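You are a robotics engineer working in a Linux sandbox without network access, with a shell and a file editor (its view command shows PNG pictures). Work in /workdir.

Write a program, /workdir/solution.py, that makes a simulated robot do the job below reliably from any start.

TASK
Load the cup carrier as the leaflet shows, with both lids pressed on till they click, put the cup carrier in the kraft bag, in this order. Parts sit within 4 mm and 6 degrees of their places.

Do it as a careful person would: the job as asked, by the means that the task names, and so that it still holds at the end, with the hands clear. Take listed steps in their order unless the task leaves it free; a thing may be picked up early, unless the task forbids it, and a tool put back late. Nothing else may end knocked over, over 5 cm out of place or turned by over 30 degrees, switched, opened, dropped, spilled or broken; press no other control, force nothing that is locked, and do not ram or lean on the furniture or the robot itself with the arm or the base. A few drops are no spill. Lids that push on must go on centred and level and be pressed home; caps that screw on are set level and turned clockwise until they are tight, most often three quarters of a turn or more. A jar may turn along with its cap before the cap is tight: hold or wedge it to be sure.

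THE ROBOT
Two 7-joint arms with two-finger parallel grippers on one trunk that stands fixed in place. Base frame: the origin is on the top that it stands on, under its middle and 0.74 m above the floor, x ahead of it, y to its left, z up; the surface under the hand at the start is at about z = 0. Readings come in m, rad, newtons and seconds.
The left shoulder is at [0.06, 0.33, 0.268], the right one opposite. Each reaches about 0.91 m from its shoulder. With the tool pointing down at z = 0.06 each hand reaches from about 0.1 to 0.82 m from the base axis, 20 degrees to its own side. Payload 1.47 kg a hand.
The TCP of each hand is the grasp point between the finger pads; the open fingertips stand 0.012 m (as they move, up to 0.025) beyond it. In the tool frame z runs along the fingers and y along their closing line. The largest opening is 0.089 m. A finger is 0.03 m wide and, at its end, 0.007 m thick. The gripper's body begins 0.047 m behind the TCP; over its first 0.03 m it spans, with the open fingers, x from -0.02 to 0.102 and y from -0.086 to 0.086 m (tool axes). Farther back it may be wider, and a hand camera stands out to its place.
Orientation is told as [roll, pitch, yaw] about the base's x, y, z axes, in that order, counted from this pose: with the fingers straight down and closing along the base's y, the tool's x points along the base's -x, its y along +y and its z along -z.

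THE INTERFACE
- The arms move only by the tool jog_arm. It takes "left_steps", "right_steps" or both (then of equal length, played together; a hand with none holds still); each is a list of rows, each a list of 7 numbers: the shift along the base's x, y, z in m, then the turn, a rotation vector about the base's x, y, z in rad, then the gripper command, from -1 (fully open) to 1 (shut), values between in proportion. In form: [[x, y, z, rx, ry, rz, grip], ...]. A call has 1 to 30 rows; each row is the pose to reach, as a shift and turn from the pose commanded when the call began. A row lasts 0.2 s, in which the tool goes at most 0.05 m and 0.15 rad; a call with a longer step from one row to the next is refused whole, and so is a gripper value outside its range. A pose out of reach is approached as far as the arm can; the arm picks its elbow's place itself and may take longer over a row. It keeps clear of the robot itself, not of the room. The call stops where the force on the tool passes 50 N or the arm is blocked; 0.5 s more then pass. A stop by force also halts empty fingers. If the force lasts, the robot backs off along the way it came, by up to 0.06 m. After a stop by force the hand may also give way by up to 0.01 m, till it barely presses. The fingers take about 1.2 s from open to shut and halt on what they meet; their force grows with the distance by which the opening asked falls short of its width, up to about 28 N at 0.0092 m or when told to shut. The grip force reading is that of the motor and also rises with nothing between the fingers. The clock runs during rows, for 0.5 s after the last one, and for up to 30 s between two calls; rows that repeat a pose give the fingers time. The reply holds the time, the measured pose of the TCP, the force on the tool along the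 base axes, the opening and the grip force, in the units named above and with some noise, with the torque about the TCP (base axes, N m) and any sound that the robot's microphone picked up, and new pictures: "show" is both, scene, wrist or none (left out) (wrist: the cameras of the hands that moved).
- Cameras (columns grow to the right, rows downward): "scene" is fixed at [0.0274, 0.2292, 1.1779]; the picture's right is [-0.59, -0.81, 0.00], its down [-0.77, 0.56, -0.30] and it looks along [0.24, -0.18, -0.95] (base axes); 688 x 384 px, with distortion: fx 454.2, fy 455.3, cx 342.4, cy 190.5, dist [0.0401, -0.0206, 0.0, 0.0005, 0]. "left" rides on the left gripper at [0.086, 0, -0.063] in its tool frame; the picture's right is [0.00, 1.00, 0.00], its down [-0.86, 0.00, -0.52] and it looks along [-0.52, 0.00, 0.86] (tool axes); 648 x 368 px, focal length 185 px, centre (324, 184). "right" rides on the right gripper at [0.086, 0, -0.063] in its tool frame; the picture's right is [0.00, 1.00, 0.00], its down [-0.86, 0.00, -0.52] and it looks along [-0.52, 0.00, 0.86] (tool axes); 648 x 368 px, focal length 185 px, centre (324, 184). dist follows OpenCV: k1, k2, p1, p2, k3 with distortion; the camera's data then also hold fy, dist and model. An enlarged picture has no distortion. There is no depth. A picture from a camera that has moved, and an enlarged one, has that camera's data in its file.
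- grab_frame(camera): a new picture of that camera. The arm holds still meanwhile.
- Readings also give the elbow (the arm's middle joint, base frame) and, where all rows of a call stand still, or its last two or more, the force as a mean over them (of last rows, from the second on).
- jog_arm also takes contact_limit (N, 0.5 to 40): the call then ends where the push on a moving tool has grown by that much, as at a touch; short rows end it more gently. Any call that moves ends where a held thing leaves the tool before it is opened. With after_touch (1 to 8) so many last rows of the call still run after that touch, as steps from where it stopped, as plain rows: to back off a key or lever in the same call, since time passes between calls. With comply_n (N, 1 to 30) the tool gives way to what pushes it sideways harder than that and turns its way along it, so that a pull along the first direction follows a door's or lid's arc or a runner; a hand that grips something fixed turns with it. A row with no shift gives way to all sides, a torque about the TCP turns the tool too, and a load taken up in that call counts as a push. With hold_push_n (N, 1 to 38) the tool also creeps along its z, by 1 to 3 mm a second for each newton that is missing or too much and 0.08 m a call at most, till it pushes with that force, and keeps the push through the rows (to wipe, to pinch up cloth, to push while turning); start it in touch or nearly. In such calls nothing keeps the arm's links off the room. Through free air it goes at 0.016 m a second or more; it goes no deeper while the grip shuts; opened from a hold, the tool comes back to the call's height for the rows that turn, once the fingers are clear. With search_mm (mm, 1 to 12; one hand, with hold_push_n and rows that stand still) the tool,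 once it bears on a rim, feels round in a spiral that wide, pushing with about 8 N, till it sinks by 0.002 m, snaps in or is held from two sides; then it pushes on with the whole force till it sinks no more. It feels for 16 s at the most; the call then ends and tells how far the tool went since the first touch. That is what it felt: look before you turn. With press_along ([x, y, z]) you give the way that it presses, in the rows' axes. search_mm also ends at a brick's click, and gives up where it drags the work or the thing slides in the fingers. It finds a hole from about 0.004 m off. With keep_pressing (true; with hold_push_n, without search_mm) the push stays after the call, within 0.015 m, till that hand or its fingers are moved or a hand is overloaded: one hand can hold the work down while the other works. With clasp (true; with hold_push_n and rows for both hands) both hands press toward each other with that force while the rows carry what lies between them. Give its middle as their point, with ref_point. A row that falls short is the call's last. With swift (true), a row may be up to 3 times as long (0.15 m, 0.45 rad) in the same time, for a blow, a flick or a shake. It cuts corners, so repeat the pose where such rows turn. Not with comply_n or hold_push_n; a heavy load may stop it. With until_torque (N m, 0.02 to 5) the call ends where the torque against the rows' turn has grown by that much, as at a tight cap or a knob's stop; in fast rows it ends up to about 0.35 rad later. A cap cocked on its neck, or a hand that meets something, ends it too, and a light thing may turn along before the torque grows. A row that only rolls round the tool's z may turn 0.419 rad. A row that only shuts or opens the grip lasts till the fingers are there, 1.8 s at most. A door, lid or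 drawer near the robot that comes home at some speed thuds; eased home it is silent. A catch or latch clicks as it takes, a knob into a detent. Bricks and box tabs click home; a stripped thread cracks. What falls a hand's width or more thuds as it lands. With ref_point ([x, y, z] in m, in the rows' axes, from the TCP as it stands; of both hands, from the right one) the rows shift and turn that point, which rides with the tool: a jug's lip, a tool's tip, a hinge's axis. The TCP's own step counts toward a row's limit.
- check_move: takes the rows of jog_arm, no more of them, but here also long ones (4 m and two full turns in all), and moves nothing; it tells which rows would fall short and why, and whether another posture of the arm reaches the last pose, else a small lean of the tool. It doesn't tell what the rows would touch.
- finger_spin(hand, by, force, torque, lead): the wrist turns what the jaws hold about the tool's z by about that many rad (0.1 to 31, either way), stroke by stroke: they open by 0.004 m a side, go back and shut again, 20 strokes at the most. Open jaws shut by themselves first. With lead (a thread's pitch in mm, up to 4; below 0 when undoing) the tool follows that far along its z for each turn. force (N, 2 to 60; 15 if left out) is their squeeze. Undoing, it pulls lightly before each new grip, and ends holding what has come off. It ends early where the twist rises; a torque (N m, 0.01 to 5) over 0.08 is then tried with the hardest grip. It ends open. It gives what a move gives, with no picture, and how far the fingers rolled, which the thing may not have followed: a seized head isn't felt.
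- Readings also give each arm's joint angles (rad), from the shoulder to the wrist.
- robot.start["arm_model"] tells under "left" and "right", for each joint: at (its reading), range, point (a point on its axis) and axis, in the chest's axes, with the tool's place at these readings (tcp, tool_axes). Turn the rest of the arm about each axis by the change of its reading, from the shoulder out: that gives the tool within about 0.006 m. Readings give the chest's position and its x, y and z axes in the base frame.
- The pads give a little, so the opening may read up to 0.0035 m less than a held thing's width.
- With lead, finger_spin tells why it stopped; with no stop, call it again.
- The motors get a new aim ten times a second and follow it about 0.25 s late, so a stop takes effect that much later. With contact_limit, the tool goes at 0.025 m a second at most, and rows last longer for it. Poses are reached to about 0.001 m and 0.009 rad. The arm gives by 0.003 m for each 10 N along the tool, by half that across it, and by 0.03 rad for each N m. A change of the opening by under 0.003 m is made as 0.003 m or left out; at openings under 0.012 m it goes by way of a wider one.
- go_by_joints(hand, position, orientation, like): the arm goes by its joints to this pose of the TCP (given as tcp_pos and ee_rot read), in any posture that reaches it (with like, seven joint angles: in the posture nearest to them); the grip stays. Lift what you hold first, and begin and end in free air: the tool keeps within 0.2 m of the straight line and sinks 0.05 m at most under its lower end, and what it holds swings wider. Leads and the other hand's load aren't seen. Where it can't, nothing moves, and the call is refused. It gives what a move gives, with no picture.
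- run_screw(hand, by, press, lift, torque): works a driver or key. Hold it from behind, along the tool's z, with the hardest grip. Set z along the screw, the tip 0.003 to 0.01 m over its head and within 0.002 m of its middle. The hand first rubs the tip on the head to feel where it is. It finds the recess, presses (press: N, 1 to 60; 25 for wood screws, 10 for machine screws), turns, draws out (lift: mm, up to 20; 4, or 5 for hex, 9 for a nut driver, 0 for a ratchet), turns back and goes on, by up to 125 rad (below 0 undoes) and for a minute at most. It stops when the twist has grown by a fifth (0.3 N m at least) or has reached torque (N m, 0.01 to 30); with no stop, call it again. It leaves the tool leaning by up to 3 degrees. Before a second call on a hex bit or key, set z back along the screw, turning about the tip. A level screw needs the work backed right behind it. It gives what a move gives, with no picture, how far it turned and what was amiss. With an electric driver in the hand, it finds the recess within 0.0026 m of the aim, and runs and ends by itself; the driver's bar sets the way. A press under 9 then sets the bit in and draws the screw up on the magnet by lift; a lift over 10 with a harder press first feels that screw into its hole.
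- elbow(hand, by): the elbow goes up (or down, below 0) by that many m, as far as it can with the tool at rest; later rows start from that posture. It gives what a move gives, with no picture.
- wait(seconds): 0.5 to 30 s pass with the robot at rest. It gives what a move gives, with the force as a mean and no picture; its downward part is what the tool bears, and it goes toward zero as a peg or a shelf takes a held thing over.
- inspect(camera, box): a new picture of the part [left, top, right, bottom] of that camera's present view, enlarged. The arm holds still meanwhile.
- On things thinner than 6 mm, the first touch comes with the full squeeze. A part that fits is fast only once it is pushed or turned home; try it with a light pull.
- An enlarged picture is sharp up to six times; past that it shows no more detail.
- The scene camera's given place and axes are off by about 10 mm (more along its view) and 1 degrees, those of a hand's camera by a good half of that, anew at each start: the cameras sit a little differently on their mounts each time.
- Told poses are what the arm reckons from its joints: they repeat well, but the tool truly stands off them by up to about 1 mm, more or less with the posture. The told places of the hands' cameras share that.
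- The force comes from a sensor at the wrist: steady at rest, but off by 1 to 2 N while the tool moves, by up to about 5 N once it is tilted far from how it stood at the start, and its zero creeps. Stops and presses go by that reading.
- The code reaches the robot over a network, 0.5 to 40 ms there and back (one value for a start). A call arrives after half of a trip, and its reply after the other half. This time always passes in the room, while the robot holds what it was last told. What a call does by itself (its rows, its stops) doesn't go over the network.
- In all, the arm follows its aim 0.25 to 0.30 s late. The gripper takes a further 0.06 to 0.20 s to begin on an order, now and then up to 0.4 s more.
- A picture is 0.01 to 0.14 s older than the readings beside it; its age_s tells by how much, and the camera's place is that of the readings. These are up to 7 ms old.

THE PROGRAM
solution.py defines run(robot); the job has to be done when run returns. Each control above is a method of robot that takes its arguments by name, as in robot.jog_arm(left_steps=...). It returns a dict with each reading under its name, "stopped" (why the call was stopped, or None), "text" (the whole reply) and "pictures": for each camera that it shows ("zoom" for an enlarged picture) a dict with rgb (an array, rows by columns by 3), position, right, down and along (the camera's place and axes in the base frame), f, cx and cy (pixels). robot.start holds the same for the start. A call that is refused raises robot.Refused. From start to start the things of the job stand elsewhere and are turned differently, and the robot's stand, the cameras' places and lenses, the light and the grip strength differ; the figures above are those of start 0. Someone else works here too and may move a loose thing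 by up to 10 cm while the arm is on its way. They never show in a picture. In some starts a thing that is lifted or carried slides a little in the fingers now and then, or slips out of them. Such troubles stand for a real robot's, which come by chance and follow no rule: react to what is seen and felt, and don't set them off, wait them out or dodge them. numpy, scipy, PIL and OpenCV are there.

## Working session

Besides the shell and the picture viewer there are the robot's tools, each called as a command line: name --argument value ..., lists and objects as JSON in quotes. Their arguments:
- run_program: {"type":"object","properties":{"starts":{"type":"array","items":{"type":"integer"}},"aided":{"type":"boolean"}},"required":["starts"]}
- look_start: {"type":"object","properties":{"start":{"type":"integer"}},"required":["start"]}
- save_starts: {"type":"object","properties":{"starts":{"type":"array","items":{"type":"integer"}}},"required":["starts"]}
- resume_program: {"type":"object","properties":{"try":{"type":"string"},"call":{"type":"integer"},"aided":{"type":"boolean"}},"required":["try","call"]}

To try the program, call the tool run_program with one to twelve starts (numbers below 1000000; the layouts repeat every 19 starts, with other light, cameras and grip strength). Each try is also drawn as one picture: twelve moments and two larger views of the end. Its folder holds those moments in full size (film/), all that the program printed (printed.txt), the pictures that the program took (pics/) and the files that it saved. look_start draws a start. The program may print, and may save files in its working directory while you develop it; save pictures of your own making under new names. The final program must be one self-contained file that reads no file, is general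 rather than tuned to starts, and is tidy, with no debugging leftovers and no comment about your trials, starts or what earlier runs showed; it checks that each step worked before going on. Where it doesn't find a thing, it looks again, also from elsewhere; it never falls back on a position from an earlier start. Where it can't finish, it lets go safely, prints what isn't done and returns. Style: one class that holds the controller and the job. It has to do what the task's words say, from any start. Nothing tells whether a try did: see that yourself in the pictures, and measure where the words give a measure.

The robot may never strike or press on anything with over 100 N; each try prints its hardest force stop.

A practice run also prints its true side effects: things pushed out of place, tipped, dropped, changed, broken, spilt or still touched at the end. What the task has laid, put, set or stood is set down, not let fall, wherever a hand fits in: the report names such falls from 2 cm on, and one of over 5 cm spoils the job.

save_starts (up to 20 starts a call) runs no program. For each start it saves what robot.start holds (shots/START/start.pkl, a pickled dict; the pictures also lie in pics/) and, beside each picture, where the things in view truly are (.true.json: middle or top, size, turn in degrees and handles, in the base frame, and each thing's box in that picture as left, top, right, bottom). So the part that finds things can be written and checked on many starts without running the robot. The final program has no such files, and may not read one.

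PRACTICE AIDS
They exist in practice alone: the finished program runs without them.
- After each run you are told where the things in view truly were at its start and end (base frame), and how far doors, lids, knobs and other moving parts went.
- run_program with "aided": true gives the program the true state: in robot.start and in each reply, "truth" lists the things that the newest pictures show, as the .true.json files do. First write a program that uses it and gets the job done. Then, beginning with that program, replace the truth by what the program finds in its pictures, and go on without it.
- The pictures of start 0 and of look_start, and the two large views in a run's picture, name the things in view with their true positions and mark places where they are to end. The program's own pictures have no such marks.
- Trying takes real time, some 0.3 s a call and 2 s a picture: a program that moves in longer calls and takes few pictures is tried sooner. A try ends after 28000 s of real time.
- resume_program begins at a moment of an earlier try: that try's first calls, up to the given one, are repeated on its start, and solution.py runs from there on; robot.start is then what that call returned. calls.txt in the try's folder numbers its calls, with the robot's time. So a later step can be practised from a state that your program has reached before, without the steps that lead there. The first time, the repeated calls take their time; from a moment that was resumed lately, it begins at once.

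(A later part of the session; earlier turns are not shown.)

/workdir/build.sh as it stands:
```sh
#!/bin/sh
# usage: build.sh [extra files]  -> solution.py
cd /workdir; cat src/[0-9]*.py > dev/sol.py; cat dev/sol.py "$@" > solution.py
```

```bash
cd /workdir; cat dev/trace.py dev/resume.py dev/tr.sh dev/par.sh dev/pl.py dev/ed.py dev/fake.py dev/show.py dev/tilts.py
```

```text
# ---- development trace
import pickle, time, traceback, sys
np.set_printoptions(precision=1, suppress=True, linewidth=200)
NAMES = {'cup carrier': 'carrier', 'black tea cup': 'cup', 'green tea cup': 'cup', 'syrup vial': 'vial', 'paper-wrapped straw': 'straw',
         'napkin bundle': 'napkin', 'sip lid': 'lid', 'kraft bag': 'bag', 'leaflet': 'leaflet', 'straw stand': 'stand'}
MID = dict(carrier=0.0885, cup=0.0575, vial=0.035, straw=0.075, napkin=0.045, lid=0.01, bag=0.075, leaflet=0.133, stand=0.02)


class Spy:
    def __init__(s, robot, log):
        s.r, s.log, s.truth, s.start, s.Refused, s.n, s.time = robot, log, [], robot.start, robot.Refused, 0, 0

    def __getattr__(s, name):
        def f(**kw):
            s.n += 1
            try: r = getattr(s.r, name)(**kw)
            except s.Refused as e:
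                s.log('  REFUSED', name, str(e)[:200]); raise
            s.time = r.get('time', s.time)
            if r.get('truth') is not None and r.get('pictures'): s.truth = r['truth']
            heard = [l for l in r['text'].split('\n') if l.startswith('heard')]
            if r['stopped'] or heard or 'hold_push_n' in kw:
                h = 'left' if 'left_steps' in kw or kw.get('hand') == 'left' else 'right'
                s.log('  ', name, str(r['stopped'])[:110], heard, np.array(r.get(h + '_tcp_pos', 0)) * 1e3, r.get(h + '_contact_force'), r.get(h + '_grip_width'))
            return r
        return f


class Traced(Packer):
    def __init__(s, robot):
        s.file = open('trace.txt', 'w'); s.fits = []; s.snaps = []; s.depth = 0; s.quiet = False
        super().__init__(Spy(robot, s.log))

    def log(s, *a):
        print('%4d %5.0f' % (s.robot.n, s.robot.time), *a, file=s.file, flush=True)

    def err(s, thing):
        c = moved(thing.frame, Z * MID[thing.kind])
        T = [t for t in s.robot.truth if NAMES.get(t['name']) == thing.kind]
        if not T: return ''
        t = min(T, key=lambda t: np.linalg.norm(c - t['centre']))
        return 'err %s tilt %.1f/%s' % ((c - t['centre']) * 1e3, np.degrees(np.arccos(min(thing.frame[2, 2], 1))), t.get('tilt'))

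    def fit(s, thing, views, reach, leeway=STANDING, axes=np.eye(3)):
        before = thing.frame
        state = [(t.kind, t.frame, t is thing) for t in s.things]
        q = super().fit(thing, views, reach, leeway, axes)
        if len(views) == 1 and not s.quiet:
            zoom = views[0].focal > 190
            n = sum(len(e) for _, e in s.sightings(thing, views))
            if zoom or n > 0.3 * len(EDGES[thing.kind]):
                d = (moved(thing.frame, Z * MID[thing.kind]) - moved(before, Z * MID[thing.kind])) @ axes * 1e3
                if zoom or q < 0.36:
                    s.log('   fit#%d' % len(s.fits), 'HELD' if leeway is GRIPPED else 'zoom' if zoom else 'wide', thing.kind, 'q %.2f n %d' % (q, n), 'd', d, np.degrees(turn_between(before, thing.frame) @ axes), s.err(thing))
                s.fits.append(dict(kind=thing.kind, before=before, after=thing.frame, view=views[0], reach=reach, leeway=leeway, axes=axes, q=q, state=state,
                                   mounts={h: m.copy() for h, m in s.mounts.items()}, truth=s.robot.truth, call=s.robot.n))
        return q

    def survey(s):
        super().survey()
        s.log('survey', [(t.kind, t.colour, (t.frame[:3, 3] * 1e3).round().tolist()) for t in s.things])

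    def take(s, plan):
        thing = plan.thing
        s.log('TAKE', thing.kind, plan.hand, 'lean %.0f' % np.degrees(lean(plan.pick.tool @ DOWN)), 'margins %.2f %.2f' % (plan.pick.margin, plan.place.margin), thing.frame[:3, 3] * 1e3, '->', plan.seat.base and plan.seat.base.kind)
        r = super().take(plan)
        if not r: s.log('  NOT TAKEN', s.reply[plan.hand + '_grip_width']); print('not taken', thing.kind, s.robot.n)
        return r

    def put(s, plan):
        thing = plan.thing
        s.log('PUT', thing.kind, plan.seat.base and plan.seat.base.kind, 'width %.4f' % s.way.gripped)
        r = super().put(plan)
        s.log('  done' if r else '  NOT IN', thing.place[:3, 3] * 1e3, 'lean %.1f' % np.degrees(lean(thing.place)))
        if not r: print('not in', thing.kind, s.robot.n)
        elif not s.seated(thing): print('shifted' if not plan.seat.base else 'NOT SEATED', thing.kind, s.robot.n)
        return r

    def measure_grasp(s, view):
        s.check_grip()
        thing = s.held; before = thing.frame; s.quiet = True; n = len(s.fits)
        state = [(t.kind, t.frame, t is thing) for t in s.things]
        super().measure_grasp(view)
        s.quiet = False
        axes = view.tool[:3, :3]; after = thing.frame
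        q = Packer.fit(s, thing, [s.zoomed], 0.002, GRIPPED, axes); thing.frame = after
        d = (moved(after, s.way.point) - moved(before, s.way.point)) @ axes * 1e3
        s.log('   fit#%d' % n, 'HELD', thing.kind, 'q %.2f' % q, 'd', d, np.degrees(turn_between(before, after) @ axes), s.err(thing))
        s.fits.append(dict(kind=thing.kind, before=before, after=after, view=s.zoomed, reach=0.003, leeway=GRIPPED, axes=axes, q=q, state=state, gripped=s.way.gripped,
                           mounts={h: m.copy() for h, m in s.mounts.items()}, truth=s.robot.truth, call=s.robot.n))

    def fit_from(s, thing, starts, views, *a):
        if len(starts) < 2 or s.quiet: return super().fit_from(thing, starts, views, *a)
        before = thing.frame; s.quiet = True; q = super().fit_from(thing, starts, views, *a); s.quiet = False
        if len(views) == 1:
            s.log('   fit#%d' % len(s.fits), 'multi', thing.kind, 'q %.2f' % q, s.err(thing))
            s.fits.append(dict(kind=thing.kind, before=before, after=thing.frame, view=views[0], reach=a[0], leeway=a[1], axes=np.eye(3), q=q, state=[(t.kind, t.frame, t is thing) for t in s.things],
                               mounts={h: m.copy() for h, m in s.mounts.items()}, truth=s.robot.truth, call=s.robot.n))
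        return q

    def straighten(s, straw):
        s.snap('straighten'); n = s.robot.n; r = super().straighten(straw); s.log('STRAIGHTEN', r, s.robot.n - n, 'calls'); return r

    def grip(s, hand, opening):
        r = super().grip(hand, opening)
        if np.linalg.norm(s.reply[hand + '_contact_force']) > 5: s.log('  grip force', s.reply[hand + '_contact_force'])
        return r

    def close_up(s, *a, **k):
        s.zoomed = super().close_up(*a, **k); return s.zoomed

    def snap(s, tag, **extra):
        index = {id(t): i for i, t in enumerate(s.things)}
        way = s.held and {k: v for k, v in vars(s.way).items() if k != 'origin'}
        s.snaps.append(dict(tag=tag, call=s.robot.n, things=[(t.kind, t.place, index.get(id(t.base)), t.colour) for t in s.things], held=index.get(id(s.held)), way=way,
                            reply={k: v for k, v in s.reply.items() if k != 'pictures'}, mounts={h: m.copy() for h, m in s.mounts.items()},
                            opening=dict(s.opening), working=s.working, truth=s.robot.truth, start={k: v for k, v in s.robot.start.items() if k != 'pictures'},
                            ground=s.ground and s.ground.points, failures=list(s.failures), hover=s.hover, **extra))
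        s.log('  snap#%d' % (len(s.snaps) - 1), tag)

    def travel(s, hand, goal):
        r = super().travel(hand, goal)
        if not r: s.snap('travel failed', hand=hand, goal=goal)
        return r

    def advance(s, part):
        s.snap('advance ' + part.kind, part=s.things.index(part))
        try: super().advance(part)
        except Missing as m:
            s.log('  MISSING', [t.kind for t in m.args]); raise

    def glide(s, hand, target, *a, **k):
        r = super().glide(hand, target, *a, **k)
        if not r and not s.reply['stopped'] and np.linalg.norm(s.tool(hand)[:3, 3] - target[:3, 3]) > 0.0045:
            s.log('  SHORT', (s.tool(hand)[:3, 3] - target[:3, 3]) * 1e3, s.reply['text'][:300].replace('\n', ' | ')); s.snap('short', hand=hand, target=target)
        return r

    def search(s, thing, views, spot, radius):
        s.snap('search ' + thing.kind, thing=s.things.index(thing), views=[{k: v for k, v in vars(v).items() if k != 'features'} for v in views], spot=spot, radius=radius)
        t = time.process_time(); r = super().search(thing, views, spot, radius)
        s.log('  search %.2f' % r[0], r[1] is not None and (r[1][:3, 3] * 1e3, '%.0f' % np.degrees(lean(r[1]))), '%.0fs' % (time.process_time() - t)); return r

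    def find_again(s, thing):
        before = thing.frame
        s.log('FIND AGAIN', thing.kind); print('find again', thing.kind, s.robot.n)
        r = super().find_again(thing)
        s.log('  found', r, (thing.frame[:3, 3] - before[:3, 3]) * 1e3, s.err(thing), [(t['centre'], t.get('tilt')) for t in s.robot.truth if NAMES.get(t['name']) == thing.kind]); return r


def finish(c, job):
    try: job()
    except Exception:
        traceback.print_exc(file=c.file); traceback.print_exc(limit=-2, file=sys.stdout)
    finally:
        for f in c.fits:
            if not isinstance(f['view'], dict): f['view'] = vars(f['view'])
        pickle.dump(c.fits, open('fits.pkl', 'wb')); pickle.dump(c.snaps, open('snaps.pkl', 'wb')); c.file.close()


def run(robot):
    c = Traced(robot); finish(c, c.work)


def resumed(robot, run, start, i, cls=None):
    S = pickle.load(open(f'/workdir/runs/{run:03d}_start{start}/snaps.pkl', 'rb'))[i]
    class R:
        start, Refused = S['start'], robot.Refused
        def __getattr__(s, n): return getattr(robot, n)
    c = (cls or Traced)(R())
    c.things = [Thing(k, p, None, col) for k, p, b, col in S['things']]
    for t, (k, p, b, col) in zip(c.things, S['things']): t.base = None if b is None else c.things[b]
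    c.reply, c.mounts, c.opening, c.working, c.hover = S['reply'], S['mounts'], S['opening'], S['working'], S['hover']
    c.ground = Delaunay(S['ground']); c.robot.n = S['call']; c.survey = lambda: None
    return c
#!/bin/sh
# tr.sh RUN START FROM TO
awk -v a=$3 -v b=$4 '$1>=a && $1<=b' /workdir/runs/$(printf %03d $1)_start$2/trace.txt | sed 's/the force on the tool changed by as much as was asked[^[]*/TOUCH /; s/; the commanded pose is now the measured one//; s/jog_arm stopped in/stop/' | cut -c1-190
#!/bin/sh
export OMP_NUM_THREADS=1 OPENBLAS_NUM_THREADS=1
cd /workdir; python3 $1 0 1 2 3 4 5 6 7 8 9 > /tmp/a.txt 2>&1 &  python3 $1 10 11 12 13 14 15 16 17 18 > /tmp/b.txt 2>&1; wait; cat /tmp/a.txt /tmp/b.txt
import sys,time; sys.path.insert(0,'dev')
from fake import *; from sol import *
def show(p):
    return p.thing.kind[:3]+' %s%.0f %.1f/%.1f'%(p.hand[0],np.degrees(lean(p.pick.tool@DOWN)),p.pick.margin,p.place.margin)
for n in map(int,sys.argv[1:]):
    t=time.time(); c=Packer(Fake(n)); c.things=truths(load(n)['truth']); o=[]
    c.ground = Delaunay(np.vstack([moved(thing.frame, SKINS[thing.kind])[:, :2] for thing in c.things if thing.kind != "leaflet"]))
    for _ in range(16):
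        if not c.undone(): break
        x=c.undone()[0]; p=c.next_move(x)
        if not p: o.append(x.kind+' NONE'); break
        c.working=p.hand; p.thing.base=p.seat.base; p.thing.frame=p.place.tool@np.linalg.inv(p.way.tool)
        o.append(show(p) if p.seat.base else 'SHIFT %s %s'%(show(p),p.thing.frame[:2,3]))
    print(n,' | '.join(o),round(time.time()-t),flush=True)
import glob
def rep(old,new,count=1):
    hits=[f for f in sorted(glob.glob('/workdir/src/*.py')) if old in open(f).read()]
    assert len(hits)==1,(hits,old)
    s=open(hits[0]).read(); assert count==0 or s.count(old)==count,(s.count(old),old)
    open(hits[0],'w').write(s.replace(old,new))
import pickle,sys,json,numpy as np
sys.path.insert(0,'/workdir/dev')
np.set_printoptions(precision=3,suppress=True,linewidth=200)
class Fake:
    class Refused(Exception): pass
    def __init__(s,n): s.start=pickle.load(open(f'/workdir/shots/{n}/start.pkl','rb'))
def load(n): return pickle.load(open(f'/workdir/data/s{n}.pkl','rb'))
def truths(T):
    import sol
    K={'cup carrier':'carrier','black tea cup':'cup','green tea cup':'cup','syrup vial':'vial','paper-wrapped straw':'straw','napkin bundle':'napkin','sip lid':'lid','kraft bag':'bag','leaflet':'leaflet','straw stand':'stand'}
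    out=[]
    for t in T:
        if t['name'] not in K: continue
        k=K[t['name']]
        if k=='bag':
            c=np.array(t['corners']); d=c[2]-c[1]; f=sol.pose((*c.mean(0)[:2],0),sol.Z*np.arctan2(d[1],d[0]))
        else: f=sol.pose((*t['centre'][:2],t['foot_top_z'][0]),sol.Z*np.radians(t['yaw']))
        if not any(o.kind==k and np.linalg.norm(o.frame[:2,3]-f[:2,3])<0.02 for o in out):
            out.append(sol.Thing(k,f,colour={'black':'red','green':'green'}.get(t['name'][:5])))
    return out
def views(D,tags='ab'):
    import sol
    return [sol.View(e['hand'],e['pic'],e['tool'],sol.OPEN) for e in D['log'] if e['tag'] in tags]
def overlay(c,view,things,box=None,scale=1,gam=0.7,reach=0.002):
    import sol,cv2
    im=(255*(view.rgb[:,:,::-1]/255.)**gam).astype(np.uint8); o=np.zeros(2)
    if box is not None: o=np.array(box[:2]); im=im[box[1]:box[3],box[0]:box[2]]
    im=cv2.resize(im,None,fx=scale,fy=scale,interpolation=cv2.INTER_CUBIC)
    for t in things:
        for v,e in c.sightings(t,[view]):
            e=sol.turned(t.frame,e); px,_=c.project(v,e['point']); m,con,ef=c.match(v,e,reach)
            for p,mm,cc,f in zip(px,m,con,ef):
                ok=cc>0.15 and abs(mm)<max(0.8,0.0008*np.linalg.norm(f))
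                cv2.circle(im,tuple(np.rint(((p-o+0.5)*scale-0.5)*16).astype(int)),20,(0,255,0) if ok else (255,0,255),-1,cv2.LINE_AA,4)
    return im
def sheet(ims,n,out='/tmp/o.png'):
    import cv2
    H=max(i.shape[0] for i in ims);W=max(i.shape[1] for i in ims)
    l=[cv2.copyMakeBorder(i,0,H-i.shape[0],0,W-i.shape[1],cv2.BORDER_CONSTANT) for i in ims]
    while len(l)%n: l.append(np.zeros_like(l[0]))
    cv2.imwrite(out,np.vstack([np.hstack(l[i:i+n]) for i in range(0,len(l),n)]))
def fits(run):
    import sol,glob
    F=pickle.load(open(glob.glob(f'/workdir/runs/{int(run):03d}_*')[0]+'/fits.pkl','rb'))
    for f in F:
        v=sol.View.__new__(sol.View); v.__dict__.update(f['view']); f['view']=v
    return F
def restore(f,c=None,key='before'):
    import sol
    c=c or sol.Packer(Fake(0)); c.mounts=f['mounts']; c.things=[sol.Thing(k,fr) for k,fr,me in f['state'] if not me]
    t=sol.Thing(f['kind'],f[key]); c.things.append(t); return c,t

def snap(run,start,i):
    import sol
    from types import SimpleNamespace
    S=pickle.load(open(f'/workdir/runs/{int(run):03d}_start{start}/snaps.pkl','rb'))[i]
    r=Fake(0); r.start=S['start']; c=sol.Packer(r)
    c.things=[sol.Thing(k,p,None,col) for k,p,b,col in S['things']]
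    for t,(k,p,b,col) in zip(c.things,S['things']): t.base=None if b is None else c.things[b]
    c.reply,c.mounts,c.opening,c.working=S['reply'],S['mounts'],S['opening'],S['working']
    if S['held'] is not None: c.held=c.things[S['held']]; c.way=SimpleNamespace(**S['way'])
    if S['ground'] is not None: c.ground=sol.Delaunay(S['ground'])
    c.failures,c.hover=S['failures'],S['hover']
    if 'views' in S:
        V=[]
        for d in S['views']:
            v=sol.View.__new__(sol.View); v.__dict__.update(d); V.append(v)
        S['views']=V
    return c,S
import sys; sys.path.insert(0,'dev')
from fake import *
F=fits(sys.argv[1]); ims=[]
import cv2
for i in map(int,sys.argv[2:]):
    c,t=restore(F[i],key='after'); v=F[i]['view']; im=overlay(c,v,[t],scale=min(1,648/max(v.size))); cv2.putText(im,'#%d %s %.2f f%d'%(i,t.kind,F[i]['q'],v.focal),(4,14),0,0.5,(0,255,255),1); ims.append(im)
sheet(ims,3)
import sys,pickle,glob
for d in sys.argv[1:]:
    F=pickle.load(open(d+'/fits.pkl','rb')); last=None; print(d)
    for f in F:
        o=[(t['name'][:7],t['centre'],t.get('tilt')) for t in f['truth'] if t['name'] in('paper-wrapped straw','cup carrier')]
        if f['call']>F[-1]['call']-45 and o!=last: print(f['call'],o)
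        last=o
```

```bash
cd /workdir; ./build.sh dev/trace.py; time dev/par.sh dev/pl.py
```

```text
0 via l17 1.0/1.0 | via l26 1.0/0.9 | nap l34 0.5/0.4 | cup l0 1.0/0.9 | cup l0 1.0/0.8 | lid l0 1.0/0.8 | lid r0 0.7/0.8 | str l0 1.0/1.0 | str l0 1.0/1.0 | car r0 1.0/1.0 11
1 via l17 1.0/1.0 | via r0 1.0/0.3 | nap r34 0.5/0.4 | cup r0 1.0/0.9 | cup r0 0.9/0.9 | lid l9 1.0/0.8 | lid l0 1.0/0.8 | str l0 1.0/1.0 | str r0 1.0/0.7 | car r0 1.0/1.0 16
2 via l17 1.0/1.0 | via l9 1.0/0.5 | nap l34 0.5/0.4 | cup l0 1.0/0.9 | cup l0 1.0/0.9 | SHIFT car l0 1.0/1.0 [0.32 0.22] | lid l26 0.7/0.7 | lid l26 0.5/0.7 | str l0 1.0/1.0 | str l0 0.9/1.0 | car l0 1.0/1.0 28
3 via l17 1.0/1.0 | via l34 1.0/0.4 | SHIFT car l0 1.0/1.0 [0.4  0.14] | nap l34 0.6/0.4 | cup l0 1.0/0.9 | cup l0 1.0/0.9 | lid l26 0.5/0.7 | lid l0 1.0/0.8 | str l0 1.0/1.0 | str l0 1.0/1.0 | car l0 1.0/1.0 15
4 via l17 1.0/1.0 | via l17 1.0/1.0 | nap r34 0.5/0.4 | SHIFT car r0 1.0/1.0 [0.24 0.1 ] | cup r0 0.6/0.9 | cup r0 1.0/0.9 | lid r0 1.0/0.8 | lid r0 0.7/0.8 | str r17 1.0/1.0 | str r0 0.8/1.0 | car r0 1.0/1.0 28
5 via l17 1.0/1.0 | via l17 1.0/1.0 | nap l34 0.5/0.4 | cup l0 1.0/0.9 | cup l17 1.0/1.0 | lid l0 1.0/0.8 | lid l0 1.0/0.8 | str l0 1.0/1.0 | str l0 1.0/1.0 | car r0 1.0/1.0 13
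6 via r17 0.9/1.0 | SHIFT car r0 1.0/1.0 [0.28 0.02] | via l17 1.0/1.0 | nap l34 0.4/0.4 | cup l0 1.0/0.9 | cup l0 1.0/0.9 | lid r9 0.9/0.8 | lid l0 1.0/0.8 | str l0 1.0/1.0 | str l0 1.0/1.0 | car r0 1.0/1.0 23
7 via l17 1.0/1.0 | via l0 0.3/0.3 | nap l34 0.6/0.3 | cup l0 1.0/0.9 | cup l0 1.0/0.9 | lid r9 0.6/0.8 | lid l17 1.0/0.8 | str l0 1.0/1.0 | str l0 1.0/0.7 | car l0 1.0/1.0 13
8 via l17 1.0/1.0 | via r17 1.0/1.0 | nap r41 1.0/0.4 | cup l17 0.9/1.0 | cup l0 1.0/0.8 | lid l0 1.0/0.8 | lid l0 1.0/0.8 | str l0 1.0/1.0 | str r0 1.0/1.0 | car r0 1.0/1.0 16
9 via l17 1.0/1.0 | via l17 1.0/1.0 | nap l34 0.6/0.4 | cup l0 1.0/0.9 | cup l0 1.0/0.5 | lid l0 1.0/0.8 | lid r17 0.4/0.8 | str r0 1.0/1.0 | str r0 1.0/1.0 | car r0 1.0/1.0 11
10 via l26 0.2/0.9 | via l0 0.6/0.3 | nap l34 0.6/0.4 | cup l0 1.0/0.9 | cup l0 1.0/0.9 | lid l0 1.0/0.8 | lid l0 1.0/0.8 | str l0 1.0/1.0 | str r9 1.0/0.9 | car r0 1.0/1.0 13
11 via l17 1.0/1.0 | via l0 1.0/0.3 | nap l34 0.6/0.4 | cup r0 1.0/0.9 | cup l0 1.0/0.9 | lid l0 1.0/0.8 | lid l0 1.0/0.8 | str l0 1.0/1.0 | str l0 1.0/1.0 | car l0 1.0/1.0 9
12 via l17 1.0/1.0 | via r0 1.0/0.2 | SHIFT car r0 1.0/1.0 [ 0.36 -0.2 ] | nap r34 0.5/0.4 | cup r0 1.0/0.9 | cup r9 0.9/1.0 | lid l0 0.5/0.8 | lid l17 0.8/0.8 | str l0 1.0/1.0 | str r0 1.0/1.0 | car r0 1.0/1.0 19
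13 via l26 1.0/0.8 | SHIFT car l0 1.0/1.0 [0.32 0.06] | via l17 1.0/1.0 | nap l41 0.0/0.4 | cup l0 1.0/0.9 | cup l0 1.0/0.9 | lid r0 0.6/0.8 | lid l0 1.0/0.8 | str l0 1.0/1.0 | str l0 1.0/1.0 | car l0 1.0/1.0 19
14 via l17 1.0/0.9 | via l17 1.0/1.0 | nap l34 0.5/0.4 | cup l0 1.0/0.9 | cup l0 1.0/0.4 | lid l0 1.0/0.8 | lid r9 0.9/0.8 | str l0 1.0/1.0 | str l0 1.0/1.0 | car r0 1.0/1.0 12
15 via l17 1.0/1.0 | via l17 1.0/1.0 | nap l34 0.6/0.4 | cup l0 0.9/0.6 | cup l0 1.0/0.9 | lid l0 1.0/0.8 | lid l26 0.6/0.7 | str l0 1.0/1.0 | str l0 1.0/1.0 | car l0 1.0/1.0 14
16 via l17 1.0/1.0 | via l0 1.0/0.3 | nap l34 0.6/0.4 | cup l0 1.0/0.9 | cup l9 1.0/0.4 | lid l26 1.0/0.7 | lid l0 1.0/0.8 | str l0 1.0/1.0 | str l0 1.0/1.0 | car l0 1.0/1.0 13
17 via l17 1.0/1.0 | via l17 1.0/1.0 | nap l34 0.6/0.4 | SHIFT car r9 0.2/1.0 [ 0.2  -0.16] | cup r0 1.0/0.9 | cup r9 1.0/1.0 | lid r17 0.3/0.8 | lid r0 1.0/0.8 | str r0 1.0/1.0 | str r0 1.0/1.0 | car r0 1.0/1.0 28
18 via l26 1.0/0.9 | via l17 1.0/1.0 | nap l34 0.6/0.4 | cup l0 1.0/0.9 | cup l0 1.0/0.9 | lid l0 1.0/0.8 | lid r0 0.7/0.8 | str r0 1.0/1.0 | str r0 1.0/1.0 | car r0 1.0/1.0 13
real	2m54.386s
user	5m8.895s
sys	0m4.960s
```

run_program --starts '[10,4,13,17,6,8]' --aided true

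```text
start 10: the program ran to its end; ended at 515 s after 443 calls; force stops 0; side effects: none; picture: runs/033_start10/film.png
truly, at the start (base frame, m): cup carrier middle [0.189, -0.148, 0.089], turned 74.0 degrees; black tea cup middle [0.345, -0.001, 0.058], turned 6.0 degrees; syrup vial middle [0.166, 0.313, 0.035], turned 154.0 degrees; green tea cup middle [0.413, 0.236, 0.058], turned 28.0 degrees; syrup vial middle [0.106, 0.05, 0.035], turned 164.0 degrees; paper-wrapped straw middle [0.293, 0.249, 0.08], turned -85.0 degrees; paper-wrapped straw middle [0.243, 0.245, 0.08], turned -85.0 degrees; napkin bundle middle [0.168, 0.238, 0.05], turned -175.0 degrees; sip lid middle [0.326, 0.11, 0.01], turned 15.0 degrees; sip lid middle [0.396, 0.383, 0.01], turned -28.0 degrees; kraft bag middle [0.259, -0.41, 0.075]
truly, at the end (base frame, m): cup carrier middle [0.256, -0.41, 0.089], turned 90.0 degrees; black tea cup middle [0.273, -0.462, 0.07], turned -131.0 degrees; syrup vial middle [0.218, -0.459, 0.047], turned -12.0 degrees; green tea cup middle [0.274, -0.357, 0.07], turned -137.0 degrees; syrup vial middle [0.219, -0.36, 0.047], turned -167.0 degrees; paper-wrapped straw middle [0.219, -0.49, 0.087], turned 105.0 degrees; paper-wrapped straw middle [0.219, -0.329, 0.087], turned -135.0 degrees; napkin bundle middle [0.217, -0.409, 0.057], turned 90.0 degrees; sip lid middle [0.273, -0.462, 0.132], turned -89.0 degrees; sip lid middle [0.274, -0.357, 0.132], turned 167.0 degrees; kraft bag middle [0.256, -0.411, 0.075]

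start 4: the program ran to its end; ended at 285 s after 202 calls; force stops 0; side effects: none; picture: runs/033_start4/film.png
truly, at the start (base frame, m): cup carrier middle [0.37, -0.136, 0.089], turned 51.0 degrees; black tea cup middle [0.064, -0.073, 0.058], turned -42.0 degrees; syrup vial middle [0.12, 0.086, 0.035], turned 19.0 degrees; green tea cup middle [0.211, -0.102, 0.058], turned -24.0 degrees; syrup vial middle [0.24, 0.066, 0.035], turned -78.0 degrees; paper-wrapped straw middle [0.043, 0.172, 0.08], turned -60.0 degrees; paper-wrapped straw middle [0.0, 0.147, 0.08], turned -60.0 degrees; napkin bundle middle [-0.064, 0.109, 0.05], turned -150.0 degrees; sip lid middle [0.292, -0.006, 0.01], turned -129.0 degrees; sip lid middle [0.158, 0.19, 0.01], turned -42.0 degrees; kraft bag middle [0.473, -0.319, 0.075]; leaflet middle [0.415, 0.233, 0.133], turned -43.0 degrees
truly, at the end (base frame, m): cup carrier middle [0.369, -0.137, 0.089], turned 51.0 degrees; black tea cup middle [0.064, -0.073, 0.058], turned -42.0 degrees; syrup vial middle [0.371, -0.076, 0.047], turned -20.0 degrees; green tea cup middle [0.211, -0.102, 0.058], turned -24.0 degrees; paper-wrapped straw middle [0.043, 0.172, 0.08], turned -60.0 degrees; paper-wrapped straw middle [0.0, 0.147, 0.08], turned -60.0 degrees; napkin bundle middle [-0.064, 0.109, 0.05], turned -150.0 degrees; sip lid middle [0.292, -0.006, 0.01], turned -129.0 degrees; sip lid middle [0.158, 0.19, 0.01], turned -42.0 degrees; kraft bag middle [0.473, -0.319, 0.075]
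not taken napkin 178
not taken napkin 180
find again napkin 180
not taken napkin 202
Stopped, since no hand can bring a napkin to its place. Not in place: napkin, cup, cup, lid, lid, straw, straw, carrier.

start 13: the program ran to its end; ended at 644 s after 522 calls; force stops 0; side effects: none; picture: runs/033_start13/film.png
truly, at the start (base frame, m): cup carrier middle [0.264, 0.013, 0.089], turned -171.0 degrees; black tea cup middle [0.386, 0.186, 0.058], turned -62.0 degrees; syrup vial middle [0.12, 0.574, 0.035], turned 135.0 degrees; green tea cup middle [0.26, 0.252, 0.058], turned -32.0 degrees; syrup vial middle [0.381, 0.425, 0.035], turned 130.0 degrees; paper-wrapped straw middle [0.287, 0.444, 0.08], turned -69.0 degrees; paper-wrapped straw middle [0.241, 0.426, 0.08], turned -69.0 degrees; napkin bundle middle [0.17, 0.399, 0.05], turned -159.0 degrees; sip lid middle [0.061, 0.158, 0.01], turned 154.0 degrees; sip lid middle [0.233, 0.561, 0.01], turned -73.0 degrees; kraft bag middle [0.259, -0.21, 0.075]
truly, at the end (base frame, m): cup carrier middle [0.254, -0.211, 0.089], turned 90.0 degrees; black tea cup middle [0.272, -0.263, 0.07], turned 147.0 degrees; syrup vial middle [0.216, -0.26, 0.047], turned -1.0 degrees; green tea cup middle [0.272, -0.159, 0.07], turned 163.0 degrees; syrup vial middle [0.216, -0.162, 0.047], turned 176.0 degrees; paper-wrapped straw middle [0.217, -0.292, 0.087], turned -104.0 degrees; paper-wrapped straw middle [0.218, -0.131, 0.087], turned 105.0 degrees; napkin bundle middle [0.218, -0.211, 0.057], turned -90.0 degrees; sip lid middle [0.272, -0.159, 0.132], turned 109.0 degrees; sip lid middle [0.272, -0.263, 0.132], turned 32.0 degrees; kraft bag middle [0.255, -0.206, 0.075]
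shifted carrier 159
find again lid 194

start 17: the program ran to its end; ended at 718 s after 590 calls; force stops 0; side effects: none; picture: runs/033_start17/film.png
truly, at the start (base frame, m): cup carrier middle [0.094, -0.202, 0.089], turned 3.0 degrees; black tea cup middle [0.269, -0.034, 0.058], turned -148.0 degrees; syrup vial middle [0.402, 0.242, 0.035], turned 128.0 degrees; green tea cup middle [0.203, 0.234, 0.058], turned 52.0 degrees; syrup vial middle [0.057, 0.137, 0.035], turned 116.0 degrees; paper-wrapped straw middle [0.375, 0.077, 0.08], turned -111.0 degrees; paper-wrapped straw middle [0.328, 0.094, 0.08], turned -111.0 degrees; napkin bundle middle [0.258, 0.121, 0.05], turned 159.0 degrees; sip lid middle [0.115, -0.001, 0.01], turned 41.0 degrees; sip lid middle [0.321, -0.267, 0.01], turned 32.0 degrees; kraft bag middle [0.259, -0.51, 0.075]; leaflet middle [0.54, 0.014, 0.133], turned -92.0 degrees
truly, at the end (base frame, m): cup carrier middle [0.258, -0.515, 0.089], turned 88.0 degrees; black tea cup middle [0.274, -0.566, 0.07], turned -14.0 degrees; syrup vial middle [0.223, -0.464, 0.047], turned -175.0 degrees; green tea cup middle [0.275, -0.463, 0.07], turned 126.0 degrees; syrup vial middle [0.22, -0.564, 0.047], turned 71.0 degrees; paper-wrapped straw middle [0.219, -0.594, 0.087], turned -136.0 degrees; paper-wrapped straw middle [0.223, -0.433, 0.087], turned -167.0 degrees; napkin bundle middle [0.222, -0.514, 0.057], turned 89.0 degrees; sip lid middle [0.274, -0.566, 0.132], turned -97.0 degrees; sip lid middle [0.275, -0.463, 0.132], turned -14.0 degrees; kraft bag middle [0.257, -0.514, 0.074]
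not in napkin 178
not in napkin 183
find again carrier 183
shifted napkin 211
not in carrier 267
shifted carrier 284
find again lid 356
not in straw 478

start 6: the program ran to its end; ended at 423 s after 322 calls; force stops 0; side effects: none; picture: runs/033_start6/film.png
truly, at the start (base frame, m): cup carrier middle [0.322, -0.068, 0.089], turned 141.0 degrees; black tea cup middle [0.285, 0.233, 0.058], turned -123.0 degrees; syrup vial middle [0.179, 0.235, 0.035], turned 143.0 degrees; green tea cup middle [0.388, 0.15, 0.058], turned -106.0 degrees; syrup vial middle [0.328, 0.443, 0.035], turned -121.0 degrees; paper-wrapped straw middle [0.33, 0.335, 0.08], turned -90.0 degrees; paper-wrapped straw middle [0.28, 0.335, 0.08], turned -90.0 degrees; napkin bundle middle [0.205, 0.335, 0.05], turned 180.0 degrees; sip lid middle [0.032, 0.184, 0.01], turned -131.0 degrees; sip lid middle [0.401, 0.264, 0.01], turned -3.0 degrees; kraft bag middle [0.259, -0.31, 0.075]
truly, at the end (base frame, m): cup carrier middle [0.28, 0.019, 0.089], turned 45.0 degrees; black tea cup middle [0.307, 0.249, 0.026], turned -67.0 degrees; syrup vial middle [0.219, 0.011, 0.047], turned 143.0 degrees; green tea cup middle [0.388, 0.15, 0.058], turned -106.0 degrees; syrup vial middle [0.289, 0.08, 0.047], turned -88.0 degrees; paper-wrapped straw middle [0.33, 0.335, 0.08], turned -90.0 degrees; paper-wrapped straw middle [0.28, 0.335, 0.08], turned -90.0 degrees; napkin bundle middle [0.254, 0.045, 0.057], turned -135.0 degrees; sip lid middle [0.032, 0.184, 0.01], turned -131.0 degrees; sip lid middle [0.401, 0.264, 0.01], turned -3.0 degrees; kraft bag middle [0.259, -0.31, 0.075]
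shifted carrier 221
find again cup 300
Stopped, since no hand can bring a cup to its place. Not in place: cup, cup, lid, lid, straw, straw, carrier.

start 8: the program ran to its end; ended at 566 s after 451 calls; force stops 0; side effects: none; picture: runs/033_start8/film.png
truly, at the start (base frame, m): cup carrier middle [0.325, -0.205, 0.089], turned -54.0 degrees; black tea cup middle [0.21, 0.291, 0.058], turned 32.0 degrees; syrup vial middle [0.416, 0.217, 0.035], turned 80.0 degrees; green tea cup middle [0.306, -0.016, 0.058], turned 8.0 degrees; syrup vial middle [0.415, 0.124, 0.035], turned 33.0 degrees; paper-wrapped straw middle [0.272, 0.17, 0.08], turned -102.0 degrees; paper-wrapped straw middle [0.223, 0.181, 0.08], turned -102.0 degrees; napkin bundle middle [0.15, 0.197, 0.05], turned 168.0 degrees; sip lid middle [0.164, -0.001, 0.01], turned 160.0 degrees; sip lid middle [0.29, 0.079, 0.01], turned -62.0 degrees; kraft bag middle [0.259, -0.46, 0.075]; leaflet middle [0.597, -0.086, 0.133], turned -87.0 degrees
truly, at the end (base frame, m): cup carrier middle [0.257, -0.456, 0.089], turned 90.0 degrees; black tea cup middle [0.273, -0.51, 0.07], turned -31.0 degrees; syrup vial middle [0.219, -0.506, 0.047], turned 34.0 degrees; green tea cup middle [0.274, -0.403, 0.07], turned 52.0 degrees; syrup vial middle [0.22, -0.407, 0.047], turned 132.0 degrees; paper-wrapped straw middle [0.219, -0.377, 0.087], turned 3.0 degrees; paper-wrapped straw middle [0.218, -0.536, 0.087], turned -56.0 degrees; napkin bundle middle [0.219, -0.457, 0.057], turned 90.0 degrees; sip lid middle [0.274, -0.403, 0.132], turned -157.0 degrees; sip lid middle [0.273, -0.51, 0.132], turned -34.0 degrees; kraft bag middle [0.257, -0.46, 0.075]
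```

```bash
cd /workdir; dev/tr.sh 33 4 160 210; echo; dev/tr.sh 33 6 280 330
```

```text
 160   221    fit#47 HELD vial q 0.83 d [ 0.9 -0.3 -0.9] [ 0.  -0.4  0. ] err [0.1 1.7 0.8] tilt 0.4/0
 161   224 PUT vial carrier width 0.0221
 165   228    fit#52 zoom carrier q 0.77 n 187 d [ 0.2  0.9 -1.2] [-0.   0.   0.4] err [-1.1 -0.8 -1.7] tilt 0.0/0
 166   228    fit#53 HELD vial q 0.66 d [-1.2  0.3  0.5] [ 0.   0.2 -0. ] err [-0.2 -0.3 -0.5] tilt 0.4/1
 170   232    fit#57 zoom carrier q 0.75 n 130 d [ 1.   0.1 -1.6] [-0.  -0.  -0.4] err [-0.8 -0.6 -2.1] tilt 0.0/0
 171   232    fit#58 HELD vial q 0.71 d [-0.5  0.3  0.9] [-0.   0.8 -0. ] err [-0.4  0.1 -0.8] tilt 1.0/1
 172   235    stop row 10 (right hand): TOUCH [] [ 309.  -153.2   90.6] [0.0, 0.6, 0.8] 0.0221
 177   239    fit#64 zoom vial q 0.77 n 45 d [-0.8 -0.2  0.4] [-0.1 -0.1  0. ] err [-0.6 -1.4  0.4] tilt 0.2/0
 177   239   done [-49.7  36.4  12.4] lean 0.2
 177   239   snap#2 advance napkin
 177   239 TAKE napkin right lean 34 margins 0.58 0.36 [-65. 107.   5.] -> carrier
 178   241   snap#3 travel failed
 178   241   NOT TAKEN 0.0636
 178   241   MISSING []
 179   244   snap#4 advance napkin
 179   244 TAKE napkin right lean 34 margins 0.14 0.36 [-65. 107.   5.] -> carrier
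 180   245   snap#5 travel failed
 180   245   NOT TAKEN 0.0636
 180   245   MISSING ['napkin']
 180   245 FIND AGAIN napkin
 182   252   snap#6 travel failed
 199   277   found True [ 0.4  1.8 -0.4] err [-0.5 -0.3 -0.4] tilt 0.2/0 [([-0.064, 0.109, 0.05], 0)]
 199   277   snap#7 advance napkin
 199   277 TAKE napkin right lean 41 margins 0.04 0.34 [-64.6 108.8   4.6] -> carrier
 202   285   snap#8 travel failed
 202   285   NOT TAKEN 0.0636
 202   285   MISSING []
 202   285   snap#9 advance napkin

 284   372    fit#97 zoom napkin q 0.91 n 22 d [-0.3  0.  -0.5] [-0.1 -0.2  0. ] err [-0.7 -0.2 -0.5] tilt 0.2/0
 284   372   done [-0.1 36.  11.5] lean 0.2
 284   372   snap#4 advance cup
 284   372 TAKE cup left lean 0 margins 1.00 0.96 [285.1 233.1  -0. ] -> carrier
 289   378    fit#103 zoom cup q 0.96 n 159 d [ 0.1 -0.1  0.6] [-0.  -0.   0.2] err [ 0.1 -0.5  0.1] tilt 0.0/0
 293   381    fit#108 zoom cup q 0.88 n 195 d [ 0.  -0.1  0.2] [-0.  -0.  -0.1] err [ 0.2  0.  -0.3] tilt 0.0/0
 298   386    fit#109 HELD cup q 0.85 d [-0.2 -0.4 -0.1] [-0.1  0.2  0. ] err [ 0.3  0.1 -0.4] tilt 0.3/0
 299   389    stop row 10 (left hand): the held thing left the tool ['heard: thud'] [285.  232.9 287.3] [0.0, 0.4, 0.1] 0.0476
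 299   389   MISSING ['cup']
 300   389 FIND AGAIN cup
 320   405   snap#5 search cup
 320   405   search 0.83 (array([257.4, 219.5,  22.4]), '86') 3s
 320   405   found True [-27.7 -13.7  22.4] err [ 0.  -0.8  0.3] tilt 86.1/86 [([0.307, 0.249, 0.026], 86), ([0.388, 0.15, 0.058], 0)]
 320   405   snap#6 advance cup
```

```bash
cd /workdir; dev/tr.sh 33 17 150 290; echo ....; dev/tr.sh 33 17 345 375;  echo ....; dev/tr.sh 33 17 460 490
```

```text
 151   195    fit#37 zoom carrier q 0.77 n 133 d [ 0.7 -0.3 -1.3] [0. 0. 0.] err [ 0.6  0.2 -1.8] tilt 0.0/0
 152   195    fit#38 HELD vial q 0.59 d [ 0.8  0.1 -0.9] [-0.   0.4  0. ] err [-0.9 -0.8  1.2] tilt 0.4/1
 153   198    stop row 10 (left hand): TOUCH [] [  43.2 -167.9   92.1] [0.7, 0.3, 0.6] 0.0221
 158   202    fit#43 zoom vial q 0.81 n 45 d [ 0.1 -0.1  0.5] [ 0.4 -0.2 -0. ] err [-0.4  0.1  0.5] tilt 0.4/0
 158   202   done [-48.8  36.1  12.5] lean 0.4
 158   202   snap#2 advance napkin
 158   202 TAKE napkin left lean 34 margins 0.57 0.36 [257.8 120.3   5. ] -> carrier
 163   208    fit#48 zoom napkin q 0.83 n 22 d [-0.  -0.2 -0.7] [-0.3  0.   0. ] err [ 0.  -1.4 -0.7] tilt 0.4/0
 167   211    fit#52 zoom napkin q 0.66 n 32 d [ 0.2  0.3 -0.3] [ 0.1 -0.2  0.1] err [ 0.4 -0.9 -1. ] tilt 0.3/0
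 172   216    fit#53 HELD napkin q 0.82 d [-0.4 -0.   0.1] [ 0.  -0.2  0. ] err [ 0.1  0.5 -1.3] tilt 0.2/0
 173   219 PUT napkin carrier width 0.0468
 177   222    fit#58 zoom carrier q 0.77 n 269 d [-0.   0.   1.3] [ 0.  -0.  -0.1] err [1.3 0.  0.8] tilt 0.0/0
 178   222    fit#59 HELD napkin q 0.64 d [-1.3 -0.   0.4] [ 0.  -7.3 -0. ] err [ 0.6  6.  -2. ] tilt 7.1/0
 178   222   NOT IN [  90.5 -154.4  189.4] lean 7.1
 178   222   MISSING []
 178   222   snap#3 advance napkin
 178   222 PUT napkin carrier width 0.0468
 182   225    fit#64 zoom carrier q 0.70 n 215 d [-0.   0.   0.5] [ 0.  -0.  -0.1] err [ 1.1  0.3 -0. ] tilt 0.0/0
 183   225    fit#65 HELD napkin q 0.77 d [ 0.1 -0.   0.2] [-0.   7.7  0. ] err [ 0.1 -0.3 -2.5] tilt 7.5/7
 183   225   NOT IN [  93.5 -177.2  190.8] lean 7.5
 183   225   MISSING ['carrier']
 183   225 FIND AGAIN carrier
 197   239   found True [-0.3 -0.   0. ] err [ 0.8  0.3 -0.5] tilt 0.0/0 [([0.093, -0.202, 0.089], 0)]
 197   239   snap#4 advance napkin
 197   239 PUT napkin None width 0.0468
 201   244    fit#66 HELD napkin q 0.88 d [0.6 0.1 0.2] [ 0.  -0.4 -0. ] err [ 0.2 -0.4 -1.9] tilt 0.3/0
 205   247    fit#67 HELD napkin q 0.88 d [ 0.1  0.1 -0.3] [ 0.  0. -0.] err [ 0.1 -0.5 -1.6] tilt 0.2/0
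 206   250    stop row 7 (left hand): TOUCH [] [343.9 221.3 103.1] [0.3, 0.3, 0.6] 0.0468
 211   255    fit#71 zoom napkin q 0.97 n 22 d [ 0.2  0.2 -1. ] [-0.   0.  -0.1] err [ 0.5 -0.4 -1. ] tilt 0.0/0
 211   255   done [339.4 219.5   0. ] lean 0.0
 211   255   snap#5 advance napkin
 211   255 TAKE napkin right lean 17 margins 0.71 0.14 [339.4 219.5   0. ] -> carrier
 221   274    fit#73 zoom napkin q 0.91 n 67 d [ 1.   0.5 -2.5] [-0.  -0.  -0.1] err [ 0.9  0.  -2.5] tilt 0.0/0
 225   278    fit#76 zoom napkin q 0.86 n 67 d [ 0.5  0.4 -0.5] [-0.  -0.   0.4] err [ 0.8  0.1 -0.5] tilt 0.0/0
 230   284    fit#77 HELD napkin q 0.82 d [-0.2  0.2 -1.2] [-0.  -0.6 -0. ] err [-0.3 -0.1  1.2] tilt 0.6/0
 231   287 PUT napkin carrier width 0.0468
 235   290    fit#80 zoom carrier q 0.80 n 250 d [-0.2  0.7  0.9] [-0. -0. -0.] err [0.3 1.6 0.4] tilt 0.0/0
 236   290    fit#81 HELD napkin q 0.61 d [0.5 0.1 0.5] [-0.   0.2  0. ] err [0.1 0.4 1.2] tilt 0.5/0
 240   294    fit#84 zoom carrier q 0.83 n 162 d [-0.1  0.2  0.5] [-0.  -0.   0.2] err [ 0.1  1.1 -0. ] tilt 0.0/0
 241   294    fit#85 HELD napkin q 0.72 d [-0.  -0.1 -0.2] [ 0.  -0.4 -0. ] err [-0.4  0.2  1.3] tilt 0.6/1
 242   297    stop row 10 (right hand): TOUCH [] [  90.7 -166.7  114.9] [0.0, 0.4, 1.1] 0.0468
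 247   301    fit#88 zoom napkin q 0.76 n 41 d [-0.2  0.3 -0.5] [-0.5 -0.4  0.2] err [ 0.2 -0.5 -0.5] tilt 0.6/0
 247   301   done [ 0.1 35.9 11.6] lean 0.6
 247   301   snap#6 advance cup
 247   301 TAKE carrier right lean 9 margins 0.18 0.98 [  93.3 -201.7   -0. ] -> None
 252   318    fit#91 zoom carrier q 0.79 n 268 d [0.1 0.1 0.4] [-0. -0. -0.] err [ 0.3  0.8 -0.1] tilt 0.0/0
 256   322    fit#94 zoom carrier q 0.76 n 253 d [-0.1  0.3  0.3] [-0.  -0.  -0.1] err [ 0.2  0.8 -0.2] tilt 0.0/0
 261   327    fit#95 HELD carrier q 0.76 d [ 0.1 -0.1  0.1] [ 0.  -0.2 -0.1] err [ 0.3  0.6 -0.6] tilt 0.2/0
 262   330 PUT carrier None width 0.0061
 267   344    fit#96 HELD carrier q 0.74 d [ 1.6  0.1 -1.7] [-0.1 10.6  0.2] err [-0.7 -1.6  1.8] tilt 10.6/11
 267   344   NOT IN [ 177.6 -182.   196.8] lean 10.6
 267   344   MISSING []
 268   345   snap#7 advance cup
 268   345 PUT carrier None width 0.0061
 274   370    fit#97 HELD carrier q 0.75 d [-0.7  0.2  1.9] [ 0.1  0.1 -0. ] err [-1.5 -0.7 -0.3] tilt 0.4/1
 278   373    fit#98 HELD carrier q 0.80 d [0.5 0.2 0.3] [ 0.1 -0.1 -0.1] err [-1.4 -0.8 -0.6] tilt 0.1/0
 279   376    stop row 7 (right hand): TOUCH [] [ 209.1 -150.8  180.9] [-0.1, 0.3, -0.2] 0.0061
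 284   381    fit#104 zoom carrier q 0.75 n 264 d [ 0.  -0.2  0.3] [-0.  -0.   0.1] err [-0.9 -1.  -0.2] tilt 0.0/0
 284   381   done [ 201.2 -159.     0. ] lean 0.0
 284   381   snap#8 advance cup
 284   381 TAKE cup right lean 0 margins 1.00 0.96 [269.5 -33.6   0. ] -> carrier
 289   386    fit#110 zoom cup q 0.95 n 175 d [0.  0.  0.5] [ 0.  0. -0.] err [0.4 0.3 0. ] tilt 0.0/0
....
 347   449    fit#154 zoom cup q 0.92 n 173 d [-0.1 -0.5  1. ] [ 0.1  0.1 -0. ] err [-1.   0.1  1.5] tilt 0.1/0
 347   449   done [ 51.3 -17.   13. ] lean 0.1
 347   449   snap#10 advance lid
 347   449 TAKE lid right lean 17 margins 0.24 0.76 [115.2  -1.7   0. ] -> cup
 352   458    fit#156 zoom lid q 0.77 n 125 d [0.  0.1 0.4] [ 0. -0. -0.] err [ 0.7 -0.7  0.4] tilt 0.0/0
 355   461    fit#157 wide lid q 0.08 n 127 d [-2.1  4.1  0. ] [-0.   0.  -0.1] err [ 38.4 -71.6   0. ] tilt 0.0/0
 355   461   MISSING ['lid']
 356   463 FIND AGAIN lid
....
 461   565    fit#194 multi straw q 0.73 err [-0.6  0.2 -0.3] tilt 0.3/0
 466   571    fit#195 HELD straw q 0.69 d [-0.3 -0.2  0. ] [0.  0.1 0. ] err [-0.9  0.5 -0.4] tilt 0.4/0
 467   574 PUT straw carrier width 0.0101
 471   577    fit#197 zoom carrier q 0.75 n 123 d [0.1 0.  0. ] [-0.  -0.  -0.2] err [-1.5 -0.8 -0.5] tilt 0.0/0
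 472   577    fit#198 HELD straw q 0.90 d [ 0.6 -0.4 -0.6] [-0.  -0.3  0. ] err [-0.5 -0.   0.2] tilt 0.3/0
 476   581    fit#199 zoom carrier q 0.67 n 68 d [ 0.1  0.  -0.1] [-0.  -0.  -0.1] err [-1.5 -0.5 -0.6] tilt 0.0/0
 477   581    fit#200 HELD straw q 0.86 d [ 2.5  0.1 -2.3] [ 0.  -5.2  0. ] err [-3.8 -1.   3. ] tilt 5.1/0
 478   584    stop row 11 (right hand): TOUCH [] [ 117.7 -127.9  166.1] [-0.1, 0.5, 0.7] 0.0101
 478   584   NOT IN [ 111.4 -130.4   61.3] lean 5.1
 478   584   MISSING []
 479   586   snap#15 advance straw
 479   586 PUT straw carrier width 0.0101
 483   589    fit#203 zoom carrier q 0.76 n 135 d [ 0.1 -0.  -0.4] [-0. -0.  0.] err [-1.7 -0.9 -0.9] tilt 0.0/0
 484   589    fit#204 HELD straw q 0.91 d [-0.7 -0.1  0.1] [-0.2  1.1 -0. ] err [0.3 0.1 2.9] tilt 1.2/1
 488   593    fit#206 zoom carrier q 0.77 n 84 d [0.  0.1 0.3] [-0.  -0.  -0.1] err [-2.1 -0.7 -0.2] tilt 0.0/0
 489   593    fit#207 HELD straw q 0.86 d [ 0.3  0.1 -0. ] [-0. -0. -0.] err [1.  0.2 2.4] tilt 0.2/0
 490   596    stop row 10 (right hand): TOUCH [] [ 116.2 -126.4  165.8] [-0.2, 0.4, 0.4] 0.0101
```

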